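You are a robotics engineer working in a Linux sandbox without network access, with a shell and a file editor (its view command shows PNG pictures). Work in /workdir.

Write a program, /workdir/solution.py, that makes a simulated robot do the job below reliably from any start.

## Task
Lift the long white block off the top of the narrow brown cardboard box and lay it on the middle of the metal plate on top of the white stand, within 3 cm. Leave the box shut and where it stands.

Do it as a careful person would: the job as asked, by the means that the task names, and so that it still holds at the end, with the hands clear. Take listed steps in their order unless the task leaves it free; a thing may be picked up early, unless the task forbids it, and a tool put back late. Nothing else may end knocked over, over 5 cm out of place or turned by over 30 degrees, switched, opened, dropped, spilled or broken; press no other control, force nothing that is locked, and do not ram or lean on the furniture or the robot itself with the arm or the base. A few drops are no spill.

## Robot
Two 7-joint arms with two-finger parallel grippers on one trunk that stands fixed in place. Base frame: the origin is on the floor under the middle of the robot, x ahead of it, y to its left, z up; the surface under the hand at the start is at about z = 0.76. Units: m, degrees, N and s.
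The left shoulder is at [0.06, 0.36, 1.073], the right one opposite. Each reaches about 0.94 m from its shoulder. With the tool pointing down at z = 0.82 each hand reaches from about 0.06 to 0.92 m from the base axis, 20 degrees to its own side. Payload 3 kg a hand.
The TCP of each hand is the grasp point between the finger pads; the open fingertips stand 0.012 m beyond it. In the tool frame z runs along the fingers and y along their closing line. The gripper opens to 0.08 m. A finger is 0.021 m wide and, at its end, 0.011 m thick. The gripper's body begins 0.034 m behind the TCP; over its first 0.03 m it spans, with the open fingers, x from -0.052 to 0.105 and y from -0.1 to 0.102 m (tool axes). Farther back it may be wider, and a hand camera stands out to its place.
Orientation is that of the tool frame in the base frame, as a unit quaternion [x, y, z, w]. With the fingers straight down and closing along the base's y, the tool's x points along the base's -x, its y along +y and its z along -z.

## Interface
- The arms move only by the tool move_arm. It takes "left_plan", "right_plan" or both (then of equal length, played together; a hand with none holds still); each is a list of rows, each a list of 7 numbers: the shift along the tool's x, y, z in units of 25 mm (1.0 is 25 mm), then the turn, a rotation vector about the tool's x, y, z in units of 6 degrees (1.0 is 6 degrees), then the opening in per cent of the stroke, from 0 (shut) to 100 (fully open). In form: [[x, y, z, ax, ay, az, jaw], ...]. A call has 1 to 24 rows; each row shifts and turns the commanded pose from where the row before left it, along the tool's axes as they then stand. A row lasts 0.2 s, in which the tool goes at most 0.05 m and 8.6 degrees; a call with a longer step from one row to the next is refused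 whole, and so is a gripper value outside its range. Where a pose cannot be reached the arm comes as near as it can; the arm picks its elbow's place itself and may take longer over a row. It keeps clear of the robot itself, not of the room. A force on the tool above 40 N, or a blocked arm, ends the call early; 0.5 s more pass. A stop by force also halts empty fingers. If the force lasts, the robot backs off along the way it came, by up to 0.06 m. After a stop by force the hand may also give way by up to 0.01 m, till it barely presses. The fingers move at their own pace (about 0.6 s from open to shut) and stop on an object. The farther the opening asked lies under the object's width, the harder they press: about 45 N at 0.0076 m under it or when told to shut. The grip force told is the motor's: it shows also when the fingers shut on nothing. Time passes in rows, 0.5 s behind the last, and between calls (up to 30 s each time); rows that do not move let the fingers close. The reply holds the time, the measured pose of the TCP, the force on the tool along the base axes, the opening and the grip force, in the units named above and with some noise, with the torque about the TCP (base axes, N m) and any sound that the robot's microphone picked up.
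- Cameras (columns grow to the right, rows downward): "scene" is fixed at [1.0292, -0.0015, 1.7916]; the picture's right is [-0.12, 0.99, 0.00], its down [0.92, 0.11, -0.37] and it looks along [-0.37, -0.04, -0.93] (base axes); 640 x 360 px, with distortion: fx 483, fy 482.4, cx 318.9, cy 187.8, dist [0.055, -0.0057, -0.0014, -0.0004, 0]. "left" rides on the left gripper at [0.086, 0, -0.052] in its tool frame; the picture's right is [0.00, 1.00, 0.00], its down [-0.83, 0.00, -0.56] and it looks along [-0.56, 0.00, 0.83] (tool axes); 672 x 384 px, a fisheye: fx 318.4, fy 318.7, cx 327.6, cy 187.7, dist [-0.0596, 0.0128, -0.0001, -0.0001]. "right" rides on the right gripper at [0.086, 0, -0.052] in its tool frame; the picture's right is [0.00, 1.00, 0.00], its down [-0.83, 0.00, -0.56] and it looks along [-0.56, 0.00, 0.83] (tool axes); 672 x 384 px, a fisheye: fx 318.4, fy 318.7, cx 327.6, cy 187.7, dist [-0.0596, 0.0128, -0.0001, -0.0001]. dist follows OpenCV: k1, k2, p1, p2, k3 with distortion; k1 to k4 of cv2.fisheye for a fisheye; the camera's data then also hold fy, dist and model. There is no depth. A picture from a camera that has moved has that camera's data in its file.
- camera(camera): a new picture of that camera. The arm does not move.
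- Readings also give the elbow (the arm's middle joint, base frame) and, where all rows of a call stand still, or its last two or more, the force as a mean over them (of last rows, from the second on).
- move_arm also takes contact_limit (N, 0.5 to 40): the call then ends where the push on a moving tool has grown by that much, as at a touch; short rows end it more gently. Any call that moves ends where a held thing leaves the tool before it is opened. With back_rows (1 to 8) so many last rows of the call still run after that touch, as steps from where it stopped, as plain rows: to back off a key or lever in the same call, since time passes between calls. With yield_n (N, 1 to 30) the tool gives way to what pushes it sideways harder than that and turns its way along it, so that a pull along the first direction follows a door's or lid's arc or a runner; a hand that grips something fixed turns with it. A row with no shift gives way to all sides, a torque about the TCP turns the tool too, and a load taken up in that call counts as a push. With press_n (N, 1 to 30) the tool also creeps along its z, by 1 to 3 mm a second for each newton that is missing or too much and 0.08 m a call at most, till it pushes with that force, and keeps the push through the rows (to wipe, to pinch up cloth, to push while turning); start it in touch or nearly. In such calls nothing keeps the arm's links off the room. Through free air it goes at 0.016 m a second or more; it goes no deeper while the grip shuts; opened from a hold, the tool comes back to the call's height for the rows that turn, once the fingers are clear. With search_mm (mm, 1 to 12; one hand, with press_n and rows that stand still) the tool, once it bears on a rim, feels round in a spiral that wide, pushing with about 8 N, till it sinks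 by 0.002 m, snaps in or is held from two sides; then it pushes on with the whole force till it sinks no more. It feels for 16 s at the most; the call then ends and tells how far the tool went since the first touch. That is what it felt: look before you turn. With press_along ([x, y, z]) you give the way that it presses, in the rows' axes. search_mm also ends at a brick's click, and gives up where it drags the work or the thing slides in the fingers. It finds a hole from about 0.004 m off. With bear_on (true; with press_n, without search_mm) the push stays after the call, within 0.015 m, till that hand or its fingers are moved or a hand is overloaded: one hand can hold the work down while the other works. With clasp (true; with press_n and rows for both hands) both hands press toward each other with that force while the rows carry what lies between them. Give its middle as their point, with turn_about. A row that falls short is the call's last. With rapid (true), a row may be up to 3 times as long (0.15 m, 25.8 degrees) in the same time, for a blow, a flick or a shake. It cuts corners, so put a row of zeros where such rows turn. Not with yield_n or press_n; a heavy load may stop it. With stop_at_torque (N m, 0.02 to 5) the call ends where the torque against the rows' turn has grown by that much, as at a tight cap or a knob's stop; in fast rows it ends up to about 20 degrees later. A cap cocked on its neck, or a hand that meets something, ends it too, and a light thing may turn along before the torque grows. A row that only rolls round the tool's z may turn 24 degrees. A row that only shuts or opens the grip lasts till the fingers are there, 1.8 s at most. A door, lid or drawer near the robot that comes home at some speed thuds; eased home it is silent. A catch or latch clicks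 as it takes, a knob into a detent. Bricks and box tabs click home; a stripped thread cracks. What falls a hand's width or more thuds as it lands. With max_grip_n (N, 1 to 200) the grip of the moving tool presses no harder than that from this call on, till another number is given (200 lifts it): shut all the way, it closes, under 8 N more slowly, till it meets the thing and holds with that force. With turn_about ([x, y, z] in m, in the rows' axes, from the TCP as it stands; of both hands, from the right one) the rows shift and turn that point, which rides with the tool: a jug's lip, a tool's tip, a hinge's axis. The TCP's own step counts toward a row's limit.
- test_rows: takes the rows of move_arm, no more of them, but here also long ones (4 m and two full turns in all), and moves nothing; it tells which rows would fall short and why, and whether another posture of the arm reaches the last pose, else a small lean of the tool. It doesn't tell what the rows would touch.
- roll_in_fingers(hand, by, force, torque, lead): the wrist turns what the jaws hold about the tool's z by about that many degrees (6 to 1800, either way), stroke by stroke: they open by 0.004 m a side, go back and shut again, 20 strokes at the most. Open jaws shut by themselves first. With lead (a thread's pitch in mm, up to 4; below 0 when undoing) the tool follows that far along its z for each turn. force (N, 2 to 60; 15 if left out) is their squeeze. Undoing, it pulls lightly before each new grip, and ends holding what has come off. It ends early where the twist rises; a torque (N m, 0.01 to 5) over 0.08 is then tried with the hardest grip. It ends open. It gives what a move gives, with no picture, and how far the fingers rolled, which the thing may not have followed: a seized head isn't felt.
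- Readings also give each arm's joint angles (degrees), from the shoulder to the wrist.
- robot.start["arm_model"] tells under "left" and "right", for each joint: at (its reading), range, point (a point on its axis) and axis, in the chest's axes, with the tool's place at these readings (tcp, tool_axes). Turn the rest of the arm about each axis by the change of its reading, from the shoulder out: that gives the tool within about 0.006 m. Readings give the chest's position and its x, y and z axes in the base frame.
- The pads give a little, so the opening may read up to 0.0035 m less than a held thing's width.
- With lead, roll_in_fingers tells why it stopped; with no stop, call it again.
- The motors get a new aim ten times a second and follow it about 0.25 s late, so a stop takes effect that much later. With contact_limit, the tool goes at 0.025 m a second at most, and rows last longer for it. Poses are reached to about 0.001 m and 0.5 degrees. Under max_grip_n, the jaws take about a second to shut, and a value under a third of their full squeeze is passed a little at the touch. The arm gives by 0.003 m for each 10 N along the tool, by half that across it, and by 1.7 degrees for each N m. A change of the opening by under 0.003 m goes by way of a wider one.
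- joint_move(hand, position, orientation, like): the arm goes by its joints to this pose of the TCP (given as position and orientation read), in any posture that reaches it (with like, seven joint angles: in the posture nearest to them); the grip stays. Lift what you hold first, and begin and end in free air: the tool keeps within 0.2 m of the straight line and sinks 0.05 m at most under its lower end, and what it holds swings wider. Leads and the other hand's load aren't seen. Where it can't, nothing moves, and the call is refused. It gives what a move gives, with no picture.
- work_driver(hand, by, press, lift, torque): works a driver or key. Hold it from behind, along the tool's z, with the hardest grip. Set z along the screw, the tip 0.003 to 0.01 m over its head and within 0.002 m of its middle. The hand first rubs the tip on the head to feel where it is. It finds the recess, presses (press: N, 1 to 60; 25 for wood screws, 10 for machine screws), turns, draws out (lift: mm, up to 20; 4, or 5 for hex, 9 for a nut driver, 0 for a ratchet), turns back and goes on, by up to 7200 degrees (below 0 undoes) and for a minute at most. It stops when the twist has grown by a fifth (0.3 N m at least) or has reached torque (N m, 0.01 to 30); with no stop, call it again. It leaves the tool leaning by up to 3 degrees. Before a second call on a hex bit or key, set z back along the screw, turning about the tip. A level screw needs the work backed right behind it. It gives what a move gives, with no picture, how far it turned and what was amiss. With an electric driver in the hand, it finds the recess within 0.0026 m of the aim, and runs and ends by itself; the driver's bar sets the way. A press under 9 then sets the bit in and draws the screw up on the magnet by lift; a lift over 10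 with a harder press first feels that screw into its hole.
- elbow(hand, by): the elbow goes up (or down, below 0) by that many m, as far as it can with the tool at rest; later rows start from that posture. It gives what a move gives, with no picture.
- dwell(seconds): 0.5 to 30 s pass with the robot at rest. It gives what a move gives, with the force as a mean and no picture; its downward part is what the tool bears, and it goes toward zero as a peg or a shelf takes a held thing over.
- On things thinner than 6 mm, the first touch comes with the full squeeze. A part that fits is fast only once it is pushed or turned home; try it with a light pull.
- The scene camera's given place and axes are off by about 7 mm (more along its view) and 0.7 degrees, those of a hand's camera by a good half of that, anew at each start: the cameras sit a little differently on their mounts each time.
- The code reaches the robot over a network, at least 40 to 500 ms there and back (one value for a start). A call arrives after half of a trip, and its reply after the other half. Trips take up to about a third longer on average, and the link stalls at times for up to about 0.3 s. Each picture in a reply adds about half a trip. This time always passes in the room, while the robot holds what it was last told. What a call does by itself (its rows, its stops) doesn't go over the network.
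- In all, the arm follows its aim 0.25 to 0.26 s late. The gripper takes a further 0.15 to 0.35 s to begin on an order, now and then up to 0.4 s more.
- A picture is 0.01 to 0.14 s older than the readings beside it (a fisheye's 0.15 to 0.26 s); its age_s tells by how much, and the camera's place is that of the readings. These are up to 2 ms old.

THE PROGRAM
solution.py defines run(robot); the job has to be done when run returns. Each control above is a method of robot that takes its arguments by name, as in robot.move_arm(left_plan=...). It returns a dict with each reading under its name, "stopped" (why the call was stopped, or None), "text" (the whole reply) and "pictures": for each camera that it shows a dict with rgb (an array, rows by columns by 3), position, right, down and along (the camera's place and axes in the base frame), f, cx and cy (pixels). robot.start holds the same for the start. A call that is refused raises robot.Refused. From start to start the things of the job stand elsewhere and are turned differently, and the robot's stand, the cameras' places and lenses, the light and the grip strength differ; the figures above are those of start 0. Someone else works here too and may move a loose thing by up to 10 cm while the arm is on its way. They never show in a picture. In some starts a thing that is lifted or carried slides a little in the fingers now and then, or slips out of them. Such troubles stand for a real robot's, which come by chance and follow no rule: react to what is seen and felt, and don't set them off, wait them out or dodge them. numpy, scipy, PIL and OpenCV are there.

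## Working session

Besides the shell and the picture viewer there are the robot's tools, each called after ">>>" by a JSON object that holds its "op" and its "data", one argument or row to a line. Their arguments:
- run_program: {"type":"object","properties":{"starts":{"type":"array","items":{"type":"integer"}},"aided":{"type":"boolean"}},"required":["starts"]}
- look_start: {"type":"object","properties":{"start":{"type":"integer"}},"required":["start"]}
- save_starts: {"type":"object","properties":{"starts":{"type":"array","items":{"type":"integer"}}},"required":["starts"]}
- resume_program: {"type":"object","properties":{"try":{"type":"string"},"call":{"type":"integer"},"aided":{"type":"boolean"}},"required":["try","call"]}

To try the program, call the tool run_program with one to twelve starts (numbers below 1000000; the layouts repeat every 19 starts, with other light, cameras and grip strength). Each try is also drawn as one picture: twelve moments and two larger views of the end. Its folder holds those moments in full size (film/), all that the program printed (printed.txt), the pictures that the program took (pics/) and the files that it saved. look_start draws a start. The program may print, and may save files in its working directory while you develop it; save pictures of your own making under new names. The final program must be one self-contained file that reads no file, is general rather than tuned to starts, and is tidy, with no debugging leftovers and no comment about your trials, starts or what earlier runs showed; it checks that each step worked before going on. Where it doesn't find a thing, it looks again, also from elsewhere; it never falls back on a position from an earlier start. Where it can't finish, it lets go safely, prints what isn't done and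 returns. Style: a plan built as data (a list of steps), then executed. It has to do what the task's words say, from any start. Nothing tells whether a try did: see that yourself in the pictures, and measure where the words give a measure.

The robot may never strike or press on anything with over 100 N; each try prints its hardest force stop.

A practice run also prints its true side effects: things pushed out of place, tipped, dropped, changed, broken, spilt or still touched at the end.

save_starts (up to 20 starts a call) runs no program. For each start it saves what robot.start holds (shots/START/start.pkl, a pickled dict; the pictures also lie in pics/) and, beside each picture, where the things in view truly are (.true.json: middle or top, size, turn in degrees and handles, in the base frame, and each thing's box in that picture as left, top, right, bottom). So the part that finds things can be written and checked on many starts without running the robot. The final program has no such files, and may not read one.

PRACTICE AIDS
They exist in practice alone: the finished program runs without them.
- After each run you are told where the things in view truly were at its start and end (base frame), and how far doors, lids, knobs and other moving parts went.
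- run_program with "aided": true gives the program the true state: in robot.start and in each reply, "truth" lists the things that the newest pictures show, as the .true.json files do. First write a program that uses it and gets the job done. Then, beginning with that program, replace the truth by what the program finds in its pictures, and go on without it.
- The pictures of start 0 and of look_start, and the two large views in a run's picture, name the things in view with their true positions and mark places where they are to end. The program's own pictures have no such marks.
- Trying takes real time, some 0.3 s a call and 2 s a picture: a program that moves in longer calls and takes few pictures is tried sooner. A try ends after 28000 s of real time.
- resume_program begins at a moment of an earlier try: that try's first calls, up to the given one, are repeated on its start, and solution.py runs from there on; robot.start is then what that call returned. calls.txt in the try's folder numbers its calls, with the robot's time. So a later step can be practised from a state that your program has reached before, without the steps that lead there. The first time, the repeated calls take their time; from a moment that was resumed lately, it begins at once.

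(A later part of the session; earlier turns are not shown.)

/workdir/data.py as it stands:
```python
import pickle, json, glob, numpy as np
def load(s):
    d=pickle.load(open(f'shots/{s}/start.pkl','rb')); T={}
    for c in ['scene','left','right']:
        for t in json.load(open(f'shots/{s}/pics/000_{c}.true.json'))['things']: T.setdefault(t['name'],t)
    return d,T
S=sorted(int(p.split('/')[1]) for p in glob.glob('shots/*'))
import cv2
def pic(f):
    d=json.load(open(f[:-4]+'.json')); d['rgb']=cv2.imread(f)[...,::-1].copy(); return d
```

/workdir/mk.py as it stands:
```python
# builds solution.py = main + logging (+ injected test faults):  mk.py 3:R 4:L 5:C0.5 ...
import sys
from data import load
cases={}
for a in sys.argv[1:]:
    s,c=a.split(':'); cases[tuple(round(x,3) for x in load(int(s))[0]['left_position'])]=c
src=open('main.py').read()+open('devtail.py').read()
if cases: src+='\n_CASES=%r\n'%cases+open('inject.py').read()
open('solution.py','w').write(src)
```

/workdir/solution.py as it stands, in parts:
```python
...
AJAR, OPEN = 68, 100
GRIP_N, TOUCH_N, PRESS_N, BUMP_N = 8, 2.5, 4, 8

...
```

```bash
cd /workdir; python3 mk.py; sed -i 's/^GRIP_N, TOUCH_N, PRESS_N, BUMP_N = 8,/GRIP_N, TOUCH_N, PRESS_N, BUMP_N = 18,/' solution.py; grep -n "^GRIP_N" solution.py; grep -n "max_grip" exp.py explore*.py | head -5; for r in 003 004 005 006 007; do for d in runs/${r}_*; do echo $d; head -c 700 $d/printed.txt; echo; done; done 2>/dev/null | head -70
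```

```text
34:GRIP_N, TOUCH_N, PRESS_N, BUMP_N = 18, 2.5, 4, 8
explore2.py:272:    arm.play([[0, 0, 0, 0, 0, 0, 0]], max_grip_n=8)
runs/003_start3
roll  1.8 [0.6266, -0.2992, 1.1533] [-0.2, 0.4, 0.4] [0.02, -0.02, 0.02] 0.08 0.0
   blk [0.711, 0.048, 0.883] 0.891
mid  3.9 [0.6616, -0.049, 1.085] [0.7, 0.7, 0.4] [0.02, 0.02, 0.01] 0.08 0.1
   blk [0.711, 0.048, 0.883] 0.891
blk_hi  5.1 [0.6727, 0.0489, 1.0221] [-0.3, -0.2, 0.4] [0.0, 0.01, 0.02] 0.08 0.1
   blk [0.711, 0.048, 0.883] 0.891
blk_lo  6.7 [0.6919, 0.0489, 0.924] [1.2, -0.1, -0.4] [0.01, -0.01, -0.03] 0.0478 0.0
   blk [0.711, 0.048, 0.883] 0.891
touch  8.7 [0.6899, 0.0486, 0.8917] [0.5, 0.2, -0.3] [0.02, 0.01, 0.0] 0.0478 0.1
   blk [0.711, 0.048, 0.883] 0.891
grip2  11.7 [0.6899, 0.0485, 0.8917] [0.3, 0.0, 0.1] [0.02, 0.03, 0.01] 0.0241 2.6
   blk [0.711, 0.048, 0.883] 0.89
runs/004_*

runs/005_*

runs/006_start0
plate Sighting(middle=array([ 0.89333073, -0.07997677,  0.91733338]), heading=np.float64(-0.25927378661494316), score=np.float64(9.700889437855063))
    1.9 [0.4188 0.4506 1.2012] 0.0803 0.1 [-0.1 -0.4 -0.3]   []
    7.2 [ 0.5062 -0.161   1.1925] 0.0798 0.1 [-0.2  0.5  1.1]   []
    8.2 [ 0.5058 -0.1606  1.1924] 0.0798 0.1 [-0.2 -0.2 -0.5]   []
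    10.8 [ 0.8365 -0.099   1.0574] 0.0798 0.0 [0.7 0.1 1.6]   []
        TRUE [0.705, 0.092, 0.883] 0.891 [[0.764, 0.101, 0.883], [0.647, 0.106, 0.883], [0.646, 0.082, 0.883], [0.763, 0.077, 0.883]]
plate Sighting(middle=array([ 0.89397741, -0.08902279,  0.9400394 ]), heading=np.float64(0.2700675824782757), score=np.float64(9.057430693642779))
bar Sig
runs/006_start1
plate Sighting(middle=array([ 0.89492965, -0.08533425,  0.90722047]), heading=np.float64(-0.1626772264808075), score=np.float64(8.339799394111315))
    2.3 [0.4194 0.4513 1.2   ] 0.0802 0.0 [-0.1 -0.3  0.3]   []
    7.7 [ 0.5227 -0.2324  1.1842] 0.08 0.0 [-0.1 -0.3  0.1]   []
    8.8 [ 0.523  -0.2311  1.1836] 0.08 0.1 [-0.7  0.3 -0.9]   []
    11.5 [ 0.8388 -0.1048  1.0426] 0.08 0.1 [-0.7  0.6 -0.6]   []
        TRUE [0.615, 0.084, 0.883] 0.891 [[0.674, 0.093, 0.883], [0.557, 0.098, 0.883], [0.556, 0.074, 0.883], [0.673, 0.069, 0.883]]
plate Sighting(middle=array([ 0.89734003, -0.08917844,  0.92707773]), heading=np.float64(-0.21560923868987894), score=np.float64(9.326160780450396))
bar Sight
runs/006_start11
plate Sighting(middle=array([0.90317642, 0.00280331, 0.92020718]), heading=np.float64(-0.2962430666919656), score=np.float64(9.270532622228531))
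    2.2 [ 0.4188 -0.4498  1.2027] 0.08 0.1 [-0.3 -0.3  0.3]   []
    7.7 [0.4734 0.3245 1.1539] 0.0801 0.0 [ 0.2 -1.5  0.6]   []
    8.8 [0.4734 0.3244 1.1537] 0.0801 0.1 [ 0.3 -0.3  0.6]   []
    12.8 [0.8476 0.0267 1.0617] 0.0801 0.1 [ 0.6  0.3 -0.6]   []
        TRUE [0.634, 0.188, 0.883] 0.891 [[0.693, 0.198, 0.883], [0.576, 0.202, 0.883], [0.575, 0.178, 0.883], [0.692, 0.173, 0.883]]
plate Sighting(middle=array([0.89660613, 0.01544256, 0.91866206]), heading=np.float64(0.22957631059582034), score=np.float64(9.345287741008178))
bar Sighting(middl
runs/006_start2
plate Sighting(middle=array([ 0.8947    , -0.1448249 ,  0.91425633]), heading=np.float64(0.8518209248858519), score=np.float64(9.367345738501628))
    2.1 [0.4199 0.4495 1.201 ] 0.08 0.0 [ 0.1 -0.2  0.3]   []
    7.6 [ 0.529  -0.2822  1.2064] 0.08 0.0 [-0.8  0.1  0.2]   []
    8.7 [ 0.529  -0.2821  1.2062] 0.08 0.1 [-0.4 -0.4 -0.5]   []
    11.4 [ 0.8332 -0.1606  1.053 ] 0.08 0.1 [ 0.6  1.  -0.2]   []
        TRUE [0.618, 0.079, 0.883] 0.891 [[0.677, 0.089, 0.883], [0.56, 0.094, 0.883], [0.559, 0.069, 0.883], [0.676, 0.065, 0.883]]
plate Sighting(middle=array([ 0.889871  , -0.1342632 ,  0.92966818]), heading=np.float64(0.3149905489977991), score=np.float64(9.443571328143934))
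bar Sighting(mi
runs/007_start10

runs/007_start12

runs/007_start13

runs/007_start14

runs/007_start4

runs/007_start5

runs/007_start6

runs/007_start7

runs/007_start8
```

>>> {"op": "run_program", "data": {
  "starts": [1001,1002,1011,1012,1013,1016],
  "aided": true
}}

```text
start 1001: the program ran to its end; ended at 47 s after 31 calls; force stops 0; side effects: none; picture: runs/025_start1001/film.png
truly, at the start (base frame, m): white block middle [0.649, 0.174, 0.883]; mounting plate top [0.9, -0.04, 0.928], turned -90.0 degrees; cardboard box lid middle [0.661, 0.155, 0.874], turned to -0.0 degrees (shut 0.0, open 150.0); flat usb plug middle [0.516, 0.456, 0.764], turned -5.0 degrees; cardboard box middle [0.657, 0.155, 0.816], turned -93.0 degrees; usb lead middle [0.666, 0.304, 0.764]; data plug middle [0.612, 0.455, 0.764], turned 30.0 degrees; yellow sticky flag middle [0.599, -0.069, 0.779], turned 178.0 degrees; black board middle [0.634, -0.077, 0.768], turned -92.0 degrees; yellow sticky flag middle [0.535, -0.052, 0.777], turned 85.0 degrees; yellow sticky flag middle [0.574, -0.318, 0.76], turned 138.0 degrees; small screwdriver middle [0.613, -0.394, 0.767], turned -53.0 degrees; jog button middle [0.68, 0.57, 0.803], slid to -0.0 (shut 0.0, open 0.003); data lead middle [0.767, 0.242, 0.766]; driver bit middle [0.679, -0.399, 0.763], turned -88.0 degrees
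truly, at the end (base frame, m): white block middle [0.896, -0.037, 0.936]; mounting plate top [0.9, -0.04, 0.928], turned -90.0 degrees; yellow sticky flag middle [0.574, -0.318, 0.76], turned 138.0 degrees; yellow sticky flag middle [0.599, -0.069, 0.779], turned 178.0 degrees; small screwdriver middle [0.613, -0.394, 0.767], turned -53.0 degrees; yellow sticky flag middle [0.535, -0.052, 0.777], turned 85.0 degrees; black board middle [0.634, -0.077, 0.768], turned -92.0 degrees; driver bit middle [0.679, -0.399, 0.763], turned -88.0 degrees; yellow jar lid middle [0.761, -0.494, 0.844], turned -90.0 degrees; sticky note pad middle [0.66, -0.439, 0.769], turned -70.0 degrees; flat usb plug middle [0.516, 0.456, 0.764], turned -5.0 degrees
truly, parts that move: cardboard box lid turns from 0 (shut) to 150 (open) degrees: -0 at the start, -0 to -0 on the way, -0 at the end; jog button slides from 0 (shut) to 3 (open) mm: -0 at the start, -0 to -0 on the way, -0 at the end; self test button slides from 0 (shut) to 2 (open) mm: -0 at the start, -0 to -0 on the way, -0 at the end; home button slides from 0 (shut) to 2 (open) mm: -0 at the start, -0 to -0 on the way, -0 at the end; clear button slides from 0 (shut) to 2 (open) mm: -0 at the start, -0 to -0 on the way, -0 at the end; control box power switch turns from -9 (shut) to 9 (open) degrees: 9 at the start, 9 to 9 on the way, 9 at the end
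The block lies 0.5 cm from the plate's middle.
Done.

start 1002: the program ran to its end; ended at 49 s after 31 calls; force stops 0; side effects: none; picture: runs/025_start1002/film.png
truly, at the start (base frame, m): white block middle [0.662, 0.08, 0.883]; mounting plate top [0.95, -0.14, 0.928], turned -90.0 degrees; yellow sticky flag middle [0.585, -0.152, 0.777], turned 85.0 degrees; cardboard box lid middle [0.711, 0.054, 0.874], turned to -0.0 degrees (shut 0.0, open 150.0); yellow sticky flag middle [0.649, -0.169, 0.779], turned 178.0 degrees; black board middle [0.684, -0.177, 0.768], turned -92.0 degrees; data plug middle [0.662, 0.355, 0.764], turned 30.0 degrees; flat usb plug middle [0.566, 0.356, 0.764], turned -5.0 degrees; usb lead middle [0.716, 0.204, 0.764]; jog button middle [0.73, 0.47, 0.803], slid to -0.0 (shut 0.0, open 0.003); red stop knob middle [0.792, 0.47, 0.819], slid to 0.0 (shut 0.0, open 0.007)
truly, at the end (base frame, m): white block middle [0.947, -0.141, 0.936]; mounting plate top [0.95, -0.14, 0.928], turned -90.0 degrees; yellow sticky flag middle [0.585, -0.152, 0.777], turned 85.0 degrees; yellow sticky flag middle [0.649, -0.169, 0.779], turned 178.0 degrees; black board middle [0.684, -0.177, 0.768], turned -92.0 degrees; cardboard box lid middle [0.711, 0.054, 0.874], turned to -0.0 degrees (shut 0.0, open 150.0); yellow sticky flag middle [0.624, -0.418, 0.76], turned 138.0 degrees
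truly, parts that move: cardboard box lid turns from 0 (shut) to 150 (open) degrees: -0 at the start, -0 to -0 on the way, -0 at the end; jog button slides from 0 (shut) to 3 (open) mm: -0 at the start, -0 to -0 on the way, -0 at the end; red stop knob slides from 0 (shut) to 7 (open) mm: 0 at the start, 0 to 0 on the way, 0 at the end; self test button slides from 0 (shut) to 2 (open) mm: -0 at the start, -0 to -0 on the way, -0 at the end; home button slides from 0 (shut) to 2 (open) mm: -0 at the start, -0 to -0 on the way, -0 at the end; clear button slides from 0 (shut) to 2 (open) mm: -0 at the start, -0 to -0 on the way, -0 at the end; control box power switch turns from -9 (shut) to 9 (open) degrees: 9 at the start, 9 to 9 on the way, 9 at the end
The block lies 0.6 cm from the plate's middle.
Done.

start 1011: the program ran to its end; ended at 47 s after 31 calls; force stops 0; side effects: none; picture: runs/025_start1011/film.png
truly, at the start (base frame, m): white block middle [0.627, -0.016, 0.883]; mounting plate top [0.9, -0.19, 0.928], turned -90.0 degrees; yellow sticky flag middle [0.535, -0.202, 0.777], turned 85.0 degrees; yellow sticky flag middle [0.599, -0.219, 0.779], turned 178.0 degrees; cardboard box lid middle [0.661, 0.005, 0.874], turned to -0.0 degrees (shut 0.0, open 150.0); black board middle [0.634, -0.227, 0.768], turned -92.0 degrees; yellow sticky flag middle [0.574, -0.468, 0.76], turned 138.0 degrees; cardboard box middle [0.657, 0.005, 0.816], turned -93.0 degrees
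truly, at the end (base frame, m): white block middle [0.897, -0.188, 0.936]; mounting plate top [0.9, -0.19, 0.928], turned -90.0 degrees; yellow sticky flag middle [0.599, -0.219, 0.779], turned 178.0 degrees; yellow sticky flag middle [0.535, -0.202, 0.777], turned 85.0 degrees; cardboard box lid middle [0.661, 0.005, 0.874], turned to -0.0 degrees (shut 0.0, open 150.0); black board middle [0.634, -0.227, 0.768], turned -92.0 degrees; control box power switch middle [0.802, -0.237, 0.796], turned to 9.0 degrees (shut -9.0, open 9.0); clear button middle [0.802, -0.212, 0.796], slid to -0.0 (shut 0.0, open 0.002); home button middle [0.802, -0.19, 0.797], slid to -0.0 (shut 0.0, open 0.002); cardboard box middle [0.657, 0.005, 0.816], turned -93.0 degrees; self test button middle [0.802, -0.166, 0.798], slid to -0.0 (shut 0.0, open 0.002)
truly, parts that move: cardboard box lid turns from 0 (shut) to 150 (open) degrees: -0 at the start, -0 to -0 on the way, -0 at the end; self test button slides from 0 (shut) to 2 (open) mm: -0 at the start, -0 to -0 on the way, -0 at the end; home button slides from 0 (shut) to 2 (open) mm: -0 at the start, -0 to -0 on the way, -0 at the end; clear button slides from 0 (shut) to 2 (open) mm: -0 at the start, -0 to -0 on the way, -0 at the end; control box power switch turns from -9 (shut) to 9 (open) degrees: 9 at the start, 9 to 9 on the way, 9 at the end
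The block lies 0.3 cm from the plate's middle.
Done.

start 1012: the program ran to its end; ended at 53 s after 31 calls; force stops 0; side effects: none; picture: runs/025_start1012/film.png
truly, at the start (base frame, m): white block middle [0.674, 0.002, 0.883]; mounting plate top [0.9, -0.19, 0.928], turned -90.0 degrees; cardboard box lid middle [0.661, 0.005, 0.874], turned to -0.0 degrees (shut 0.0, open 150.0); cardboard box middle [0.657, 0.005, 0.816], turned -93.0 degrees; yellow sticky flag middle [0.599, -0.219, 0.779], turned 178.0 degrees; yellow sticky flag middle [0.535, -0.202, 0.777], turned 85.0 degrees; black board middle [0.634, -0.227, 0.768], turned -92.0 degrees; usb lead middle [0.666, 0.154, 0.764]; yellow sticky flag middle [0.574, -0.468, 0.76], turned 138.0 degrees; flat usb plug middle [0.516, 0.306, 0.764], turned -5.0 degrees; data plug middle [0.612, 0.305, 0.764], turned 30.0 degrees
truly, at the end (base frame, m): white block middle [0.897, -0.191, 0.936]; mounting plate top [0.9, -0.19, 0.928], turned -90.0 degrees; yellow sticky flag middle [0.599, -0.219, 0.779], turned 178.0 degrees; yellow sticky flag middle [0.535, -0.202, 0.777], turned 85.0 degrees; cardboard box lid middle [0.661, 0.005, 0.874], turned to -0.0 degrees (shut 0.0, open 150.0); black board middle [0.634, -0.227, 0.768], turned -92.0 degrees; control box power switch middle [0.802, -0.237, 0.796], turned to 9.0 degrees (shut -9.0, open 9.0); clear button middle [0.802, -0.212, 0.796], slid to -0.0 (shut 0.0, open 0.002); home button middle [0.802, -0.19, 0.797], slid to -0.0 (shut 0.0, open 0.002); cardboard box middle [0.657, 0.005, 0.816], turned -93.0 degrees; self test button middle [0.802, -0.166, 0.798], slid to -0.0 (shut 0.0, open 0.002)
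truly, parts that move: cardboard box lid turns from 0 (shut) to 150 (open) degrees: -0 at the start, -0 to -0 on the way, -0 at the end; self test button slides from 0 (shut) to 2 (open) mm: -0 at the start, -0 to -0 on the way, -0 at the end; home button slides from 0 (shut) to 2 (open) mm: -0 at the start, -0 to -0 on the way, -0 at the end; clear button slides from 0 (shut) to 2 (open) mm: -0 at the start, -0 to -0 on the way, -0 at the end; control box power switch turns from -9 (shut) to 9 (open) degrees: 9 at the start, 9 to 9 on the way, 9 at the end
The block lies 0.1 cm from the plate's middle.
Done.

start 1013: the program ran to its end; ended at 54 s after 31 calls; force stops 0; side effects: none; picture: runs/025_start1013/film.png
truly, at the start (base frame, m): white block middle [0.657, 0.023, 0.883]; mounting plate top [0.9, -0.19, 0.928], turned -90.0 degrees; cardboard box lid middle [0.661, 0.005, 0.874], turned to -0.0 degrees (shut 0.0, open 150.0); yellow sticky flag middle [0.599, -0.219, 0.779], turned 178.0 degrees; yellow sticky flag middle [0.535, -0.202, 0.777], turned 85.0 degrees; black board middle [0.634, -0.226, 0.768], turned -92.0 degrees; yellow sticky flag middle [0.574, -0.468, 0.76], turned 138.0 degrees
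truly, at the end (base frame, m): white block middle [0.896, -0.189, 0.936]; mounting plate top [0.9, -0.19, 0.928], turned -90.0 degrees; yellow sticky flag middle [0.599, -0.219, 0.779], turned 178.0 degrees; yellow sticky flag middle [0.535, -0.202, 0.777], turned 85.0 degrees; cardboard box lid middle [0.661, 0.005, 0.874], turned to -0.0 degrees (shut 0.0, open 150.0); black board middle [0.634, -0.226, 0.768], turned -92.0 degrees; control box power switch middle [0.802, -0.236, 0.796], turned to 9.0 degrees (shut -9.0, open 9.0); clear button middle [0.802, -0.212, 0.796], slid to -0.0 (shut 0.0, open 0.002); home button middle [0.802, -0.19, 0.797], slid to -0.0 (shut 0.0, open 0.002); cardboard box middle [0.657, 0.005, 0.816], turned -93.0 degrees; self test button middle [0.802, -0.166, 0.798], slid to -0.0 (shut 0.0, open 0.002)
truly, parts that move: cardboard box lid turns from 0 (shut) to 150 (open) degrees: -0 at the start, -0 to -0 on the way, -0 at the end; self test button slides from 0 (shut) to 2 (open) mm: -0 at the start, -0 to -0 on the way, -0 at the end; home button slides from 0 (shut) to 2 (open) mm: -0 at the start, -0 to -0 on the way, -0 at the end; clear button slides from 0 (shut) to 2 (open) mm: -0 at the start, -0 to -0 on the way, -0 at the end; control box power switch turns from -9 (shut) to 9 (open) degrees: 9 at the start, 9 to 9 on the way, 9 at the end
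The block lies 0.3 cm from the plate's middle.
Done.

start 1016: the program ran to its end; ended at 46 s after 31 calls; force stops 0; side effects: none; picture: runs/025_start1016/film.png
truly, at the start (base frame, m): white block middle [0.679, 0.002, 0.883]; mounting plate top [0.9, -0.19, 0.928], turned -90.0 degrees; cardboard box lid middle [0.661, 0.005, 0.874], turned to -0.0 degrees (shut 0.0, open 150.0); yellow sticky flag middle [0.599, -0.219, 0.779], turned 178.0 degrees; yellow sticky flag middle [0.535, -0.202, 0.777], turned 85.0 degrees; black board middle [0.634, -0.226, 0.768], turned -92.0 degrees; yellow sticky flag middle [0.574, -0.468, 0.76], turned 138.0 degrees; cardboard box middle [0.657, 0.005, 0.816], turned -93.0 degrees; usb lead middle [0.666, 0.154, 0.764]; small screwdriver middle [0.613, -0.544, 0.767], turned -53.0 degrees
truly, at the end (base frame, m): white block middle [0.897, -0.188, 0.936]; mounting plate top [0.9, -0.19, 0.928], turned -90.0 degrees; yellow sticky flag middle [0.599, -0.219, 0.779], turned 178.0 degrees; yellow sticky flag middle [0.535, -0.202, 0.777], turned 85.0 degrees; cardboard box lid middle [0.661, 0.005, 0.874], turned to -0.0 degrees (shut 0.0, open 150.0); black board middle [0.634, -0.226, 0.768], turned -92.0 degrees; control box power switch middle [0.802, -0.236, 0.796], turned to 9.0 degrees (shut -9.0, open 9.0); clear button middle [0.802, -0.212, 0.796], slid to -0.0 (shut 0.0, open 0.002); home button middle [0.802, -0.19, 0.797], slid to -0.0 (shut 0.0, open 0.002); cardboard box middle [0.657, 0.005, 0.816], turned -93.0 degrees; self test button middle [0.802, -0.166, 0.798], slid to -0.0 (shut 0.0, open 0.002)
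truly, parts that move: cardboard box lid turns from 0 (shut) to 150 (open) degrees: -0 at the start, -0 to -0 on the way, -0 at the end; home button slides from 0 (shut) to 2 (open) mm: -0 at the start, -0 to -0 on the way, -0 at the end; clear button slides from 0 (shut) to 2 (open) mm: -0 at the start, -0 to -0 on the way, -0 at the end; control box power switch turns from -9 (shut) to 9 (open) degrees: 9 at the start, 9 to 9 on the way, 9 at the end; self test button slides from 0 (shut) to 2 (open) mm: -0 at the start, -0 to -0 on the way, -0 at the end
The block lies 0.3 cm from the plate's middle.
Done.
```

```bash
cd /workdir && ls && md5sum main.py final_v2.py solution.py && ls runs | tail -5 && sed -n 1,80p main.py
```

```text
base_v1.py
data.py
devtail.py
exp.py
explore1.py
explore2.py
final_v2.py
finders.py
inject.py
kin.py
m.png
m_left_0.png
m_left_10.png
m_right_0.png
m_right_10.png
m_scene_0.png
m_scene_10.png
main.py
mk.py
mont.py
pics
runs
scan.py
shots
show.py
solution.py
start0
stats_.py
t1.py
t10.py
t11.py
t12.py
t13.py
t14.py
t15.py
t16.py
t17.py
t18.py
t19.py
t2.py
t20.py
t3.py
t4.py
t5.py
t6.py
t7.py
t8.py
t9.py
vis.py
z.png
a8549f83c860c7a440f0e599cce998b5  main.py
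a8549f83c860c7a440f0e599cce998b5  final_v2.py
931cff482988b7be0e4977ca01e80c80  solution.py
025_start1002
025_start1011
025_start1012
025_start1013
025_start1016
"""Lift the white block off the cardboard box and lay it on the middle of the stand's plate.

The plate is near the end of the arm's reach, so the hand leans forward with its camera on
top, where it looks straight down. The block is soft and is held lightly; only its top face
is white. If it slips out, it is looked for and picked up again from where it has landed.
Lengths are in m and angles in degrees; a heading is a direction in the floor's plane.
"""
from collections import namedtuple
from itertools import product

import cv2
import numpy as np
from scipy.spatial import cKDTree
from scipy.spatial.transform import Rotation

UP = np.array([0.0, 0.0, 1.0])
TABLE_Z = 0.76

# The shapes of the things. The plate's marks are given from its middle, as x + iy.
LENGTH, WIDTH, THICKNESS = 0.117, 0.024, 0.016
LID_SIZE = (0.196, 0.071)
BOARD_THICKNESS = 0.017
STAND_SIZE, STAND_AHEAD = (0.30, 0.25), 0.053
SCREWS = [0.060 + 0.058j, -0.051 - 0.058j, 0.060 - 0.058j, -0.051 + 0.058j]
HOLES = [0.0096 + 0.0305 * np.exp(1j * np.radians(a)) for a in range(30, 360, 60)]
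GREY_ON_BROWN = np.array([[0.0, 0.5, 1.3]])  # the weights of red, green and blue that show it best

# The robot.
LEAN = 33.0         # of the fingers from the vertical
REACH = 0.898       # from the shoulder to the TCP at that lean, with a little to spare
TIP_DROP = 0.0158   # from the TCP down to the fingers' lowest edge at that lean
TOW_LEANS = (50.0, 42.0, 35.0)  # with these the fingertips get to the foot of a wall
AJAR, OPEN = 68, 100
GRIP_N, TOUCH_N, PRESS_N, BUMP_N = 8, 2.5, 4, 8

# The job's limits.
GOOD_ENOUGH, ALLOWED = 0.018, 0.03
STRAY = 0.25        # how far from its place on the box the block can have got
MAX_SETBACKS = 12

Seen = namedtuple("Seen", "middle heading size score")  # a level rectangle: a thing's top
Grip = namedtuple("Grip", "point heading")
Step = namedtuple("Step", "name action again")


class Setback(Exception):
    """A step did not have its effect."""


class OutOfReach(Setback):
    """There is no way to grip the block where it lies."""


# ---------------------------------------------------------------- geometry

def axes_of(heading):
    c, s = np.cos(np.radians(heading)), np.sin(np.radians(heading))
    return np.array([c, s, 0.0]), np.array([-s, c, 0.0])


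def wrapped(angle):
    return (angle + 180) % 360 - 180


def apart(a, b):
    """The distance between two points as seen from above."""
    return float(np.linalg.norm((a - b)[:2]))


def at_height(point, z):
    return np.array([point[0], point[1], z])


def patch(middle, heading, along, across):
    u, v = axes_of(heading)
    return middle + np.asarray(along)[:, None, None] * u + np.asarray(across)[None, :, None] * v


def over(thing, points, margin=0.0):
    """Which points lie in the thing's outline as seen from above."""
```

```bash
cd /workdir && ls runs/025_* | head -40; for d in runs/025_*; do echo == $d; cat $d/printed.txt 2>/dev/null | tail -5; done
```

```text
runs/025_start1001:
calls.txt
film
film.png
log.txt
pics
printed.txt
solution.py

runs/025_start1002:
calls.txt
film
film.png
log.txt
pics
printed.txt
solution.py

runs/025_start1011:
calls.txt
film
film.png
log.txt
pics
printed.txt
solution.py

runs/025_start1012:
calls.txt
film
film.png
log.txt
pics
printed.txt
solution.py

runs/025_start1013:
calls.txt
film
film.png
== runs/025_start1001
The block lies 0.5 cm from the plate's middle.
Done.
== runs/025_start1002
The block lies 0.6 cm from the plate's middle.
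Done.
== runs/025_start1011
The block lies 0.3 cm from the plate's middle.
Done.
== runs/025_start1012
The block lies 0.1 cm from the plate's middle.
Done.
== runs/025_start1013
The block lies 0.3 cm from the plate's middle.
Done.
== runs/025_start1016
The block lies 0.3 cm from the plate's middle.
Done.
```

```bash
cd /workdir && cat devtail.py; cat runs/025_start1002/log.txt | cut -c1-220; for d in runs/025_*; do echo == $d; grep -i -E "held|sag|grip" $d/log.txt | head -8 | cut -c1-200; done
```

```text
# ---- dev logging
def _log(*a):
    with open("log.txt", "a") as f:
        f.write(" ".join(str(x) for x in a) + "\n")
np.set_printoptions(precision=4, suppress=True, legacy="1.25")
class _Spy:
    def __init__(s, r): s.r = r; s.start = r.start; s.Refused = r.Refused
    def __getattr__(s, n):
        def f(**k):
            r = getattr(s.r, n)(**k)
            tr = [(t["centre"], t["top_z"]) for t in r.get("truth", []) if t["name"] == "white block"]
            side = "left" if "left_plan" in k else "right"
            if n == "move_arm":
                _log("   mv", r["clock"], side[0], r[side + "_position"], r[side + "_gripper_width"], r[side + "_finger_force"], (r["stopped"] or "")[:75], tr)
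            elif n == "test_rows":
                if "every row" not in r["text"]: _log("   test", r["text"][:200])
            else: _log("   " + n, k, tr)
            return r
        return f
def _wrap(st):
    def act(job):
        _log(st.name)
        try: st.action(job)
        except Exception as e: _log("  !!", repr(e)); raise
        finally:
            if st.name.startswith(("find the b", "measure the b", "get over", "check")): _log("  ->", job.block, job.lid or "")
            if st.name.endswith("the plate") and "lay" not in st.name: _log("  ->", job.plate)
            if st.name.startswith("lift"): _log("  -> held", job.held, "sag %.4f" % job.sag, "zerr", job.z_error)
    return st._replace(action=act)
PLAN[:] = [_wrap(s) for s in PLAN]
_run = run
def run(robot): _run(_Spy(robot))
find the plate
  -> Seen(middle=array([ 0.9649, -0.1443,  0.9154]), heading=-0.3025780344342281, size=(0.18, 0.18), score=8.942680225810582)
choose an arm
   mv 2.4 l [0.4189, 0.46, 1.1997] 0.08 0.0  [([0.662, 0.08, 0.883], 0.891)]
   mv 7.8 r [0.554, -0.2361, 1.1501] 0.0801 0.1  [([0.662, 0.08, 0.883], 0.891)]
   mv 8.8 r [0.5591, -0.2401, 1.1507] 0.0801 0.0  [([0.662, 0.08, 0.883], 0.891)]
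measure the plate
   mv 11.5 r [0.9033, -0.1621, 1.0567] 0.0801 0.1  [([0.662, 0.08, 0.883], 0.891)]
   camera {'camera': 'right'} [([0.662, 0.08, 0.883], 0.891)]
  -> Seen(middle=array([ 0.9471, -0.1407,  0.9278]), heading=-0.16212625553536494, size=(0.18, 0.18), score=9.164611490735526)
find the block
  -> Seen(middle=array([0.6833, 0.0846, 0.8923]), heading=177.46400451660156, size=(0.117, 0.02390773760546321), score=14) 
measure the block
   mv 14.4 r [0.6405, 0.0539, 1.0161] 0.0801 0.0  [([0.662, 0.08, 0.883], 0.891)]
   camera {'camera': 'right'} [([0.662, 0.08, 0.883], 0.891)]
  -> Seen(middle=array([0.6649, 0.0779, 0.891 ]), heading=177.8772964477539, size=(0.117, 0.02431714917141507), score=15) 
make room to grip it
get over the block
   mv 16.7 r [0.6375, 0.081, 1.0083] 0.054 0.1  [([0.662, 0.08, 0.883], 0.891)]
   mv 19.8 r [0.6371, 0.0779, 0.9457] 0.054 0.1  [([0.662, 0.08, 0.883], 0.891)]
   camera {'camera': 'right'} [([0.662, 0.08, 0.883], 0.891)]
  -> Seen(middle=array([0.6631, 0.0777, 0.8901]), heading=177.42284393310547, size=(0.117, 0.024140093481727635), score=15) 
reach the block
   mv 21.0 r [0.6467, 0.0786, 0.9458] 0.054 0.0  [([0.662, 0.08, 0.883], 0.891)]
   mv 24.7 r [0.6473, 0.0783, 0.8906] 0.054 0.0 stopped in row 16 (right hand): the force on the tool changed by as much as [([0.662, 0.08, 0.883], 0.891)]
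   mv 25.5 r [0.6474, 0.0783, 0.8916] 0.054 0.0  [([0.662, 0.08, 0.883], 0.891)]
grip the block
   mv 28.1 r [0.6467, 0.0791, 0.8927] 0.0191 14.8  [([0.662, 0.079, 0.884], 0.894)]
lift the block
   mv 29.8 r [0.647, 0.0797, 0.9752] 0.0179 15.0  [([0.662, 0.079, 0.967], 0.977)]
   camera {'camera': 'right'} [([0.662, 0.08, 0.967], 0.977)]
  -> held [ 0.0147 -0.0003] sag 0.0028 zerr -0.0001598030983210874
carry the block
   mv 33.8 r [0.9334, -0.1456, 0.9753] 0.0177 15.8  [([0.948, -0.142, 0.967], 0.978)]
lay the block on the plate
   mv 36.4 r [0.9338, -0.1455, 0.945] 0.0179 16.4 stopped in row 10 (right hand): the force on the tool changed by as much as [([0.948, -0.142, 0.937], 0.948)]
   mv 37.6 r [0.9329, -0.1454, 0.9445] 0.0549 0.1  [([0.947, -0.141, 0.936], 0.944)]
   mv 39.1 r [0.9329, -0.1449, 0.9849] 0.0549 0.0  [([0.947, -0.141, 0.936], 0.944)]
check where it lies
   mv 40.5 r [0.9327, -0.1456, 1.0079] 0.0797 0.0  [([0.947, -0.141, 0.936], 0.944)]
   mv 42.0 r [0.8897, -0.2835, 1.0588] 0.0797 0.1  [([0.947, -0.141, 0.936], 0.944)]
   camera {'camera': 'right'} [([0.947, -0.141, 0.936], 0.944)]
  -> Seen(middle=array([ 0.949 , -0.146 ,  0.9438]), heading=15.0, size=(0.117, 0.024), score=0.881658673286438) 
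withdraw
   mv 48.4 r [0.5615, -0.236, 1.1499] 0.0797 0.1  [([0.947, -0.141, 0.936], 0.944)]
   mv 49.2 r [0.5597, -0.2402, 1.1503] 0.0797 0.0  [([0.947, -0.141, 0.936], 0.944)]
== runs/025_start1001
make room to grip it
grip the block
  -> held [-0.0004 -0.0004] sag 0.0032 zerr 0.0001251969686194565
== runs/025_start1002
make room to grip it
grip the block
  -> held [ 0.0147 -0.0003] sag 0.0028 zerr -0.0001598030983210874
== runs/025_start1011
make room to grip it
grip the block
  -> held [-0.0006 -0.0018] sag 0.0009 zerr -0.0032030264538248643
== runs/025_start1012
make room to grip it
grip the block
  -> held [-0.0002  0.0016] sag 0.0032 zerr 0.0028415813175417526
== runs/025_start1013
make room to grip it
grip the block
  -> held [-0.0006  0.0044] sag 0.0033 zerr -0.006578742080643241
== runs/025_start1016
make room to grip it
grip the block
  -> held [-0.0003 -0.0022] sag 0.0031 zerr 0.002512636515772382
```

```bash
cd /workdir && sed -n 80,460p main.py
```

```text
    """Which points lie in the thing's outline as seen from above."""
    local = (points - thing.middle) @ np.transpose(axes_of(thing.heading))
    return np.all(np.abs(local) < np.array(thing.size) / 2 + margin, axis=-1)


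def raised(block):
    """Whether it lies up on the box or the stand rather than down on the table or the board."""
    return block.middle[2] > TABLE_Z + 0.06


def orientation(heading, lean):
    return Rotation.from_euler("ZYX", [heading, -lean, 180], degrees=True)


def grid(xs, ys, zs):
    return np.stack(np.meshgrid(xs, ys, zs), -1).reshape(-1, 3)


# Points on the half-open fingers, the gripper's body and its camera, in the tool's axes.
HAND_POINTS = np.vstack([
    grid([-0.0105, 0.0105], [-0.039, -0.027, 0.027, 0.039], [0.012]),
    grid([-0.015, 0.015], [-0.06, 0.06], [-0.015]),
    grid(np.linspace(-0.052, 0.035, 8), np.linspace(-0.102, 0.102, 15), [-0.034, -0.07, -0.11]),
    grid(np.linspace(0.07, 0.105, 4), np.linspace(-0.02, 0.02, 5), [-0.045, -0.08]),
])


# ---------------------------------------------------------------- seeing

class View:
    """A picture with its camera: maps between pixels and the base frame."""

    def __init__(self, picture):
        self.rgb = np.ascontiguousarray(picture["rgb"], dtype=np.uint8)
        self.levels = self.rgb.astype(np.float32)
        self.place = np.array(picture["position"], float)
        self.axes = np.array([picture[k] for k in ("right", "down", "along")], float)
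        self.focal = np.array([picture["f"], picture.get("fy", picture["f"])], float)
        self.centre = np.array([picture["cx"], picture["cy"]], float)
        self.dist = np.array(picture.get("dist", np.zeros(5)), float)
        self.fisheye = picture.get("model") == "fisheye"

    def pixels(self, points):
        v = (points - self.place) @ self.axes.T
        if self.fisheye:
            r = np.hypot(v[..., 0], v[..., 1]) + 1e-12
            angle = np.arctan2(r, v[..., 2])
            bent = angle * np.polyval([*self.dist[3::-1], 1.0], angle ** 2)
            xy = v[..., :2] * (bent / r)[..., None]
        else:
            k1, k2, p1, p2, k3 = self.dist
            x, y = (np.clip(v[..., i] / np.maximum(v[..., 2], 1e-6), -1.5, 1.5) for i in (0, 1))
            r2 = x * x + y * y
            gain = np.polyval([k3, k2, k1, 1.0], r2)
            xy = np.stack([x * gain + 2 * p1 * x * y + p2 * (r2 + 2 * x * x),
                           y * gain + 2 * p2 * x * y + p1 * (r2 + 2 * y * y)], -1)
        return xy * self.focal + self.centre

    def slopes(self, pixels):
        """How far each pixel's ray runs in x and y for each metre that it falls."""
        xy = ((np.asarray(pixels, float) - self.centre) / self.focal).reshape(-1, 1, 2)
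        undistort = cv2.fisheye.undistortPoints if self.fisheye else cv2.undistortPoints
        xy = undistort(xy, np.eye(3), self.dist).reshape(-1, 2)
        rays = np.column_stack([xy, np.ones(len(xy))]) @ self.axes
        return rays[:, :2] / np.maximum(-rays[:, 2:], 1e-3)

    def point(self, slope, depth):
        return self.place + depth * np.array([slope[0], slope[1], -1.0])

    def colours(self, points):
        return cv2.remap(self.levels, self.pixels(points).astype(np.float32), None, cv2.INTER_LINEAR)


def dark_spots(view):
    """Pixels of the small dark spots that have a light surface all round them."""
    grey = view.levels.mean(2)
    contrast = np.zeros_like(grey)
    for radius in (3, 5, 8, 12, 18):
        ring = cv2.circle(np.zeros((2 * radius + 1,) * 2, np.uint8), (radius, radius), radius, 1)
        around = cv2.erode(cv2.GaussianBlur(grey, (0, 0), 0.6), ring)
        inside = cv2.GaussianBlur(grey, (0, 0), radius / 4)
        contrast = np.maximum(contrast, (around - inside) * (around > 70))
    rows, cols = np.nonzero((contrast == cv2.dilate(contrast, np.ones((7, 7)))) & (contrast > 5))
    return np.column_stack([cols, rows])[np.argsort(-contrast[rows, cols])[:90]]


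def plate_in(view):
    """The plate, known by its four screws and its ring of holes; None if it isn't seen."""
    pixels = dark_spots(view)
    if len(pixels) < 6:
        return None
    slopes = view.slopes(pixels)
    spots, tree, marks = slopes @ [1, 1j], cKDTree(slopes), np.array(SCREWS + HOLES)
    first, second = np.nonzero(~np.eye(len(spots), dtype=bool))
    best, plate = 5.5, None
    for a, b in (SCREWS[:2], SCREWS[2:]):
        gain = (spots[first] - spots[second]) / (a - b)
        height = view.place[2] - 1 / (np.abs(gain) + 1e-9) - TABLE_Z
        likely = (height > 0.06) & (height < 0.28)
        if not likely.any():
            continue
        gain = gain[likely, None]
        expected = spots[first[likely], None] + gain * (marks - a)
        miss, nearest = tree.query(np.stack([expected.real, expected.imag], -1))
        miss /= 0.004 * np.abs(gain) + 1 / view.focal[0]
        scores = np.clip(1 - miss ** 2, 0, None).sum(1)
        k = scores.argmax()
        if scores[k] > best:
            best, hit = scores[k], miss[k] < 1
            scale, origin = np.polyfit(marks[hit], spots[nearest[k][hit]], 1)
            middle = view.point([origin.real, origin.imag], 1 / abs(scale))
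            plate = Seen(middle, np.degrees(np.angle(scale)), (0.18, 0.18), best)
    return plate


def light_outlines(view):
    """The outlines, in pixels, of what is whiter than each of many thresholds, leads left out."""
    white = cv2.GaussianBlur(view.rgb.min(2), (0, 0), 0.7)
    lead = int(np.clip(0.003 * view.focal[0] / (view.place[2] - TABLE_Z), 2, 6)) * 2 + 1
    white = cv2.morphologyEx(white, cv2.MORPH_OPEN, np.ones((lead, lead), np.uint8))
    for threshold in range(60, 255, 8):
        mask = (white > threshold).astype(np.uint8)
        for outline in cv2.findContours(mask, cv2.RETR_LIST, cv2.CHAIN_APPROX_NONE)[0]:
            if len(outline) > 60 and cv2.contourArea(outline, True) < 0:
                yield outline[:, 0]


def colourless(colours):
    channels = np.moveaxis(colours, -1, 0).copy()
    return channels.min(0) > 0.7 * channels.max(0)


def dark_grey(colours):
    return colourless(colours) & (colours[..., 1] < 110)


def is_white(view, bar):
    strip = view.colours(patch(bar.middle, bar.heading, np.linspace(-0.045, 0.045, 30), [-0.003, 0.003]))
    colour = np.median(strip.reshape(-1, 3), 0)
    return colour.max() > 130 and colourless(colour) and strip.min(-1).std() < 15


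def white_bars(view):
    """White blobs of the block's shape. Its length gives their height; the score is how
    many thresholds show them."""
    pixel, groups = 1 / view.focal[0], []
    for outline in light_outlines(view):
        slopes = view.slopes(outline).astype(np.float32)
        slope, (long, short), heading = cv2.minAreaRect(slopes)
        if long < short:
            long, short, heading = short, long, heading + 90
        depth = LENGTH / (long + pixel)
        bar = Seen(view.point(slope, depth), heading, (LENGTH, short * depth), 1)
        if (0.012 < bar.size[1] < 0.042 and -0.05 < bar.middle[2] - TABLE_Z < 0.26
                and cv2.contourArea(slopes) > 0.8 * long * short):
            for place, group in groups:
                if np.linalg.norm(np.subtract(slope, place)) < 0.15 * long:
                    group.append(bar)
                    break
            else:
                groups.append((slope, [bar]))
    bars = [group[len(group) // 2]._replace(score=len(group)) for _, group in groups]
    return [bar for bar in bars if bar.score >= 2 and is_white(view, bar)]


def rectangle_in(view, near, size, span, step, fill=None, faint=False):
    """The best outline of that size on the level of near and within span of it. It is found
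    by its edges, so also white on white. fill tells which colours may lie inside. A faint
    outline has to be lighter than what lies round it, but one clear end will do."""
    half_l, half_w, n = (round(x / step) for x in (size[0] / 2, size[1] / 2, span))
    along, across = (np.arange(-n - half - 4, n + half + 5) * step for half in (half_l, half_w))
    beyond = np.hypot(*np.mgrid[-n:n + 1, -n:n + 1]) > n

    def edges(image, dx, dy, sign):
        change = cv2.Sobel(cv2.blur(image, (1, 7) if dx else (7, 1)), -1, dx, dy)
        change = cv2.transform(change, -sign * GREY_ON_BROWN) if faint else np.linalg.norm(change, axis=2)
        return np.maximum(change, 0) / (np.abs(change) + 48)

    def shifted(image, i, j):
        return image[half_l + 4 + i:, half_w + 4 + j:][:2 * n + 1, :2 * n + 1]

    best = Seen(near, 0.0, size, -np.inf)
    for heading in np.arange(-90, 90, 3.0):
        image = view.colours(patch(near, heading, along, across))
        sides, ends, clutter = [], [], ~fill(image) if fill else 0
        for sign in (1, -1):
            side, end = edges(image, 1, 0, sign), edges(image, 0, 1, sign)
            clutter = np.maximum(clutter, np.maximum(side, end))
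            side = cv2.dilate(cv2.blur(side, (1, 2 * half_l - 8)), np.ones((1, 2)))
            end = cv2.dilate(cv2.blur(end, (max(2 * half_w - 8, 4), 1)), np.ones((3, 1)))
            sides.append(shifted(side, 0, sign * half_w))
            ends.append(shifted(end, sign * half_l, 0))
        rim = np.prod(sides, 0) * (np.mean(ends, 0) ** 2 if faint else np.prod(ends, 0))
        clutter = cv2.blur(clutter, (max(2 * half_w - 9, 3), 2 * half_l - 9))
        score = np.abs(rim) ** 0.25 - shifted(clutter, 0, 0) - beyond
        i, j = np.unravel_index(score.argmax(), score.shape)
        if score[i, j] > best.score:
            u, v = axes_of(heading)
            best = Seen(near + step * ((i - n) * u + (j - n) * v), heading, size, float(score[i, j]))
    return best


def block_on(view, surfaces, span, step, **looks):
    """The best outline of the block lying flat or on its side, near one of those points."""
    ways = product(surfaces, [(WIDTH, THICKNESS), (THICKNESS, WIDTH)])
    return max((rectangle_in(view, surface + height * UP, (LENGTH, width), span, step, **looks)
                for surface, (width, height) in ways), key=lambda bar: bar.score)


def held_end(view, root, heading, width):
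    """The far end of the held block's top, from the point root on it just ahead of the
    fingers (ahead, left, up); None if it isn't seen. Its width gives its distance."""
    u, v = axes_of(heading)
    depth, pixel = view.place[2] - root[2], 1 / view.focal[0]
    seed, ends = tuple(view.pixels(root).tolist()), []
    for outline in light_outlines(view):
        if cv2.pointPolygonTest(outline, seed, False) > 0:
            slopes = view.slopes(outline)
            ahead, left = slopes @ u[:2], slopes @ v[:2]
            near = left[np.abs(ahead - (root - view.place) @ u / depth) < 0.02]
            far = left[np.abs(ahead - ahead.max() + 0.05) < 0.02]
            if len(near) and len(far) and abs((np.ptp(near) + pixel) * depth / width - 1) < 0.2:
                slope = ahead.max() * u + (far.max() + far.min()) / 2 * v
                end = view.point(slope, width / (np.ptp(far) + pixel)) - root
                ends.append([end @ u, end @ v, end[2]])
    return np.median(ends, 0) if len(ends) >= 3 else None


# ---------------------------------------------------------------- moving

class Arm:
    """One arm. Its heading is counted on past a full turn, as the wrist has to turn."""

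    def __init__(self, robot, side):
        self.robot, self.side = robot, side
        self.sign = 1 if side == "left" else -1
        self.shoulder = np.array([0.06, 0.36 * self.sign, 1.073])
        self.home = np.array([0.56, 0.24 * self.sign, TABLE_Z + 0.39])
        self.aside = np.array([0.42, 0.46 * self.sign, TABLE_Z + 0.44])
        self.heading, self.jaw = 180.0 * self.sign, OPEN
        self.note(robot.start)

    def note(self, reply):
        self.position = np.array(reply[self.side + "_position"], float)
        self.turned = Rotation.from_quat(reply[self.side + "_orientation"])
        self.opening = float(reply[self.side + "_gripper_width"])
        self.stopped = reply["stopped"]
        x, y, z = self.turned.apply([1, 0, 0])
        self.heading += wrapped(np.degrees(np.arctan2(y, x)) - self.heading)
        self.lean = np.degrees(np.arcsin(z))

    def outward(self, point):
        """The heading from the shoulder to the point."""
        x, y, _ = point - self.shoulder
        return np.degrees(np.arctan2(y, x))

    def rows(self, targets, heading, lean, step, turn):
        """Rows along straight lines through the targets; the hand turns on the first."""
        rows, start, turned = [], self.position, self.turned
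        angles, goal = np.array([self.heading, self.lean]), np.array([heading, lean])
        for target in targets:
            n = int(np.ceil(max(np.linalg.norm(target - start) / step, np.abs(goal - angles).sum() / turn, 1)))
            for k in range(1, n + 1):
                after = orientation(*(angles + (goal - angles) * k / n))
                shift = turned.inv().apply((target - start) / n) / 0.025
                twist = (turned.inv() * after).as_rotvec(degrees=True) / 6
                rows.append([*shift.tolist(), *twist.tolist(), self.jaw])
                turned = after
            start, angles = target, goal
        return rows

    def can_reach(self, targets, heading, lean=LEAN):
        rows = self.rows(targets, heading, lean, step=0.15, turn=30)
        return "every row is in reach" in self.robot.test_rows(**{self.side + "_plan": rows})["text"]

    def play(self, rows, **options):
        """Runs the rows; false if something stopped them."""
        for i in range(0, len(rows), 24):
            self.note(self.robot.move_arm(**{self.side + "_plan": rows[i:i + 24]}, **options))
            if self.stopped:
                return False
        return True

    def go(self, target, heading=None, lean=LEAN, step=0.04, **options):
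        """Moves in a straight line and checks that the hand has arrived."""
        heading = self.heading if heading is None else heading
        if not self.play(self.rows([target], heading, lean, step, turn=7), **options):
            raise Setback(self.stopped)
        if np.linalg.norm(self.position - target) > 0.012 or abs(self.heading - heading) > 6:
            raise Setback("the hand fell short of its aim")

    def rise(self, z):
        if self.position[2] < z - 0.01:
            self.go(at_height(self.position, z), lean=self.lean)

    def feel_down(self, z, force=TOUCH_N):
        """Sinks slowly toward that height; true if something ended it on the way."""
        rows = self.rows([at_height(self.position, z)], self.heading, self.lean, step=0.004, turn=7)
        return not self.play(rows, contact_limit=force)

    def set_jaws(self, opening):
        self.jaw = opening
        self.play([[0, 0, 0, 0, 0, 0, opening]], max_grip_n=GRIP_N)

    def holds(self):
        return self.jaw == 0 and 0.009 < self.opening < 0.032

    def look(self, camera=None):
        camera = camera or self.side
        return View(self.robot.camera(camera=camera)["pictures"][camera])


# ---------------------------------------------------------------- the job

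class Job:
    """The steps, and what has been learnt of the room so far."""

    def __init__(self, robot):
        self.robot = robot
        self.arms = [Arm(robot, "right"), Arm(robot, "left")]
        self.ready = False          # whether the working arm has been turned to its work
        self.plate = self.block = self.lid = None
        self.origin = None          # the block's place on the box
        self.mistaken = []          # places where a close look showed no block
        self.z_error = None         # the hand camera's error in height, learnt by touch
        self.grip = None
        self.held = None            # the block's middle from the TCP (ahead, left)
        self.sag = 0.0
        self.regrips = 0

    # What is known of the room.

    def plate_z(self):
        return self.plate.middle[2] - (self.z_error or 0.0)

    def stand(self):
        middle = self.plate.middle + STAND_AHEAD * axes_of(self.plate.heading)[0]
        return Seen(middle, self.plate.heading, STAND_SIZE, self.plate.score)

    def on_plate(self):
        return over(self.plate, self.block.middle) and self.block.middle[2] > self.plate.middle[2]

    def safe_z(self):
        """A height at which the empty hand passes over everything."""
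        return self.plate_z() + 0.08 if self.plate else TABLE_Z + 0.36

    def lowest_z(self, point, heading, lean=LEAN):
        """How low the TCP may go there before the hand meets a thing that stands over the block."""
        hand = orientation(heading, lean).apply(HAND_POINTS)
        z = TABLE_Z
        for thing in (self.stand(), self.lid):
            if thing and thing.middle[2] > self.block.middle[2]:
                inside = over(thing, point + hand, margin=0.01)
                if inside.any():
                    z = max(z, thing.middle[2] + 0.006 - hand[inside, 2].min())
        return z

    # Getting about and looking.

    def get_ready(self, arm, heading=0):
        """Takes the other hand aside and turns this one, upright and near the trunk."""
        if self.ready:
            self.arm.rise(self.safe_z())
            self.arm.go(self.arm.home, lean=0)
        if not self.ready or arm is not self.arm:
            idle = self.arms[arm is self.arms[0]]
            idle.go(idle.aside, heading=0 if self.ready else None, lean=0)
        self.arm, self.ready = arm, True
        arm.go(arm.home, heading=heading, lean=0)

    def travel(self, target, heading, lean=LEAN):
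        """Up, across and slowly down, as far as these are needed."""
        arm, z = self.arm, self.safe_z()
        arm.rise(z)
        arm.go(at_height(target, max(z, target[2])), heading=heading, lean=lean)
        if target[2] < z:
            arm.go(target, heading=heading, lean=lean, step=0.01, contact_limit=BUMP_N)

    def view_of(self, point, z):
        """A picture from straight over the point with the TCP at z; None if out of reach."""
```

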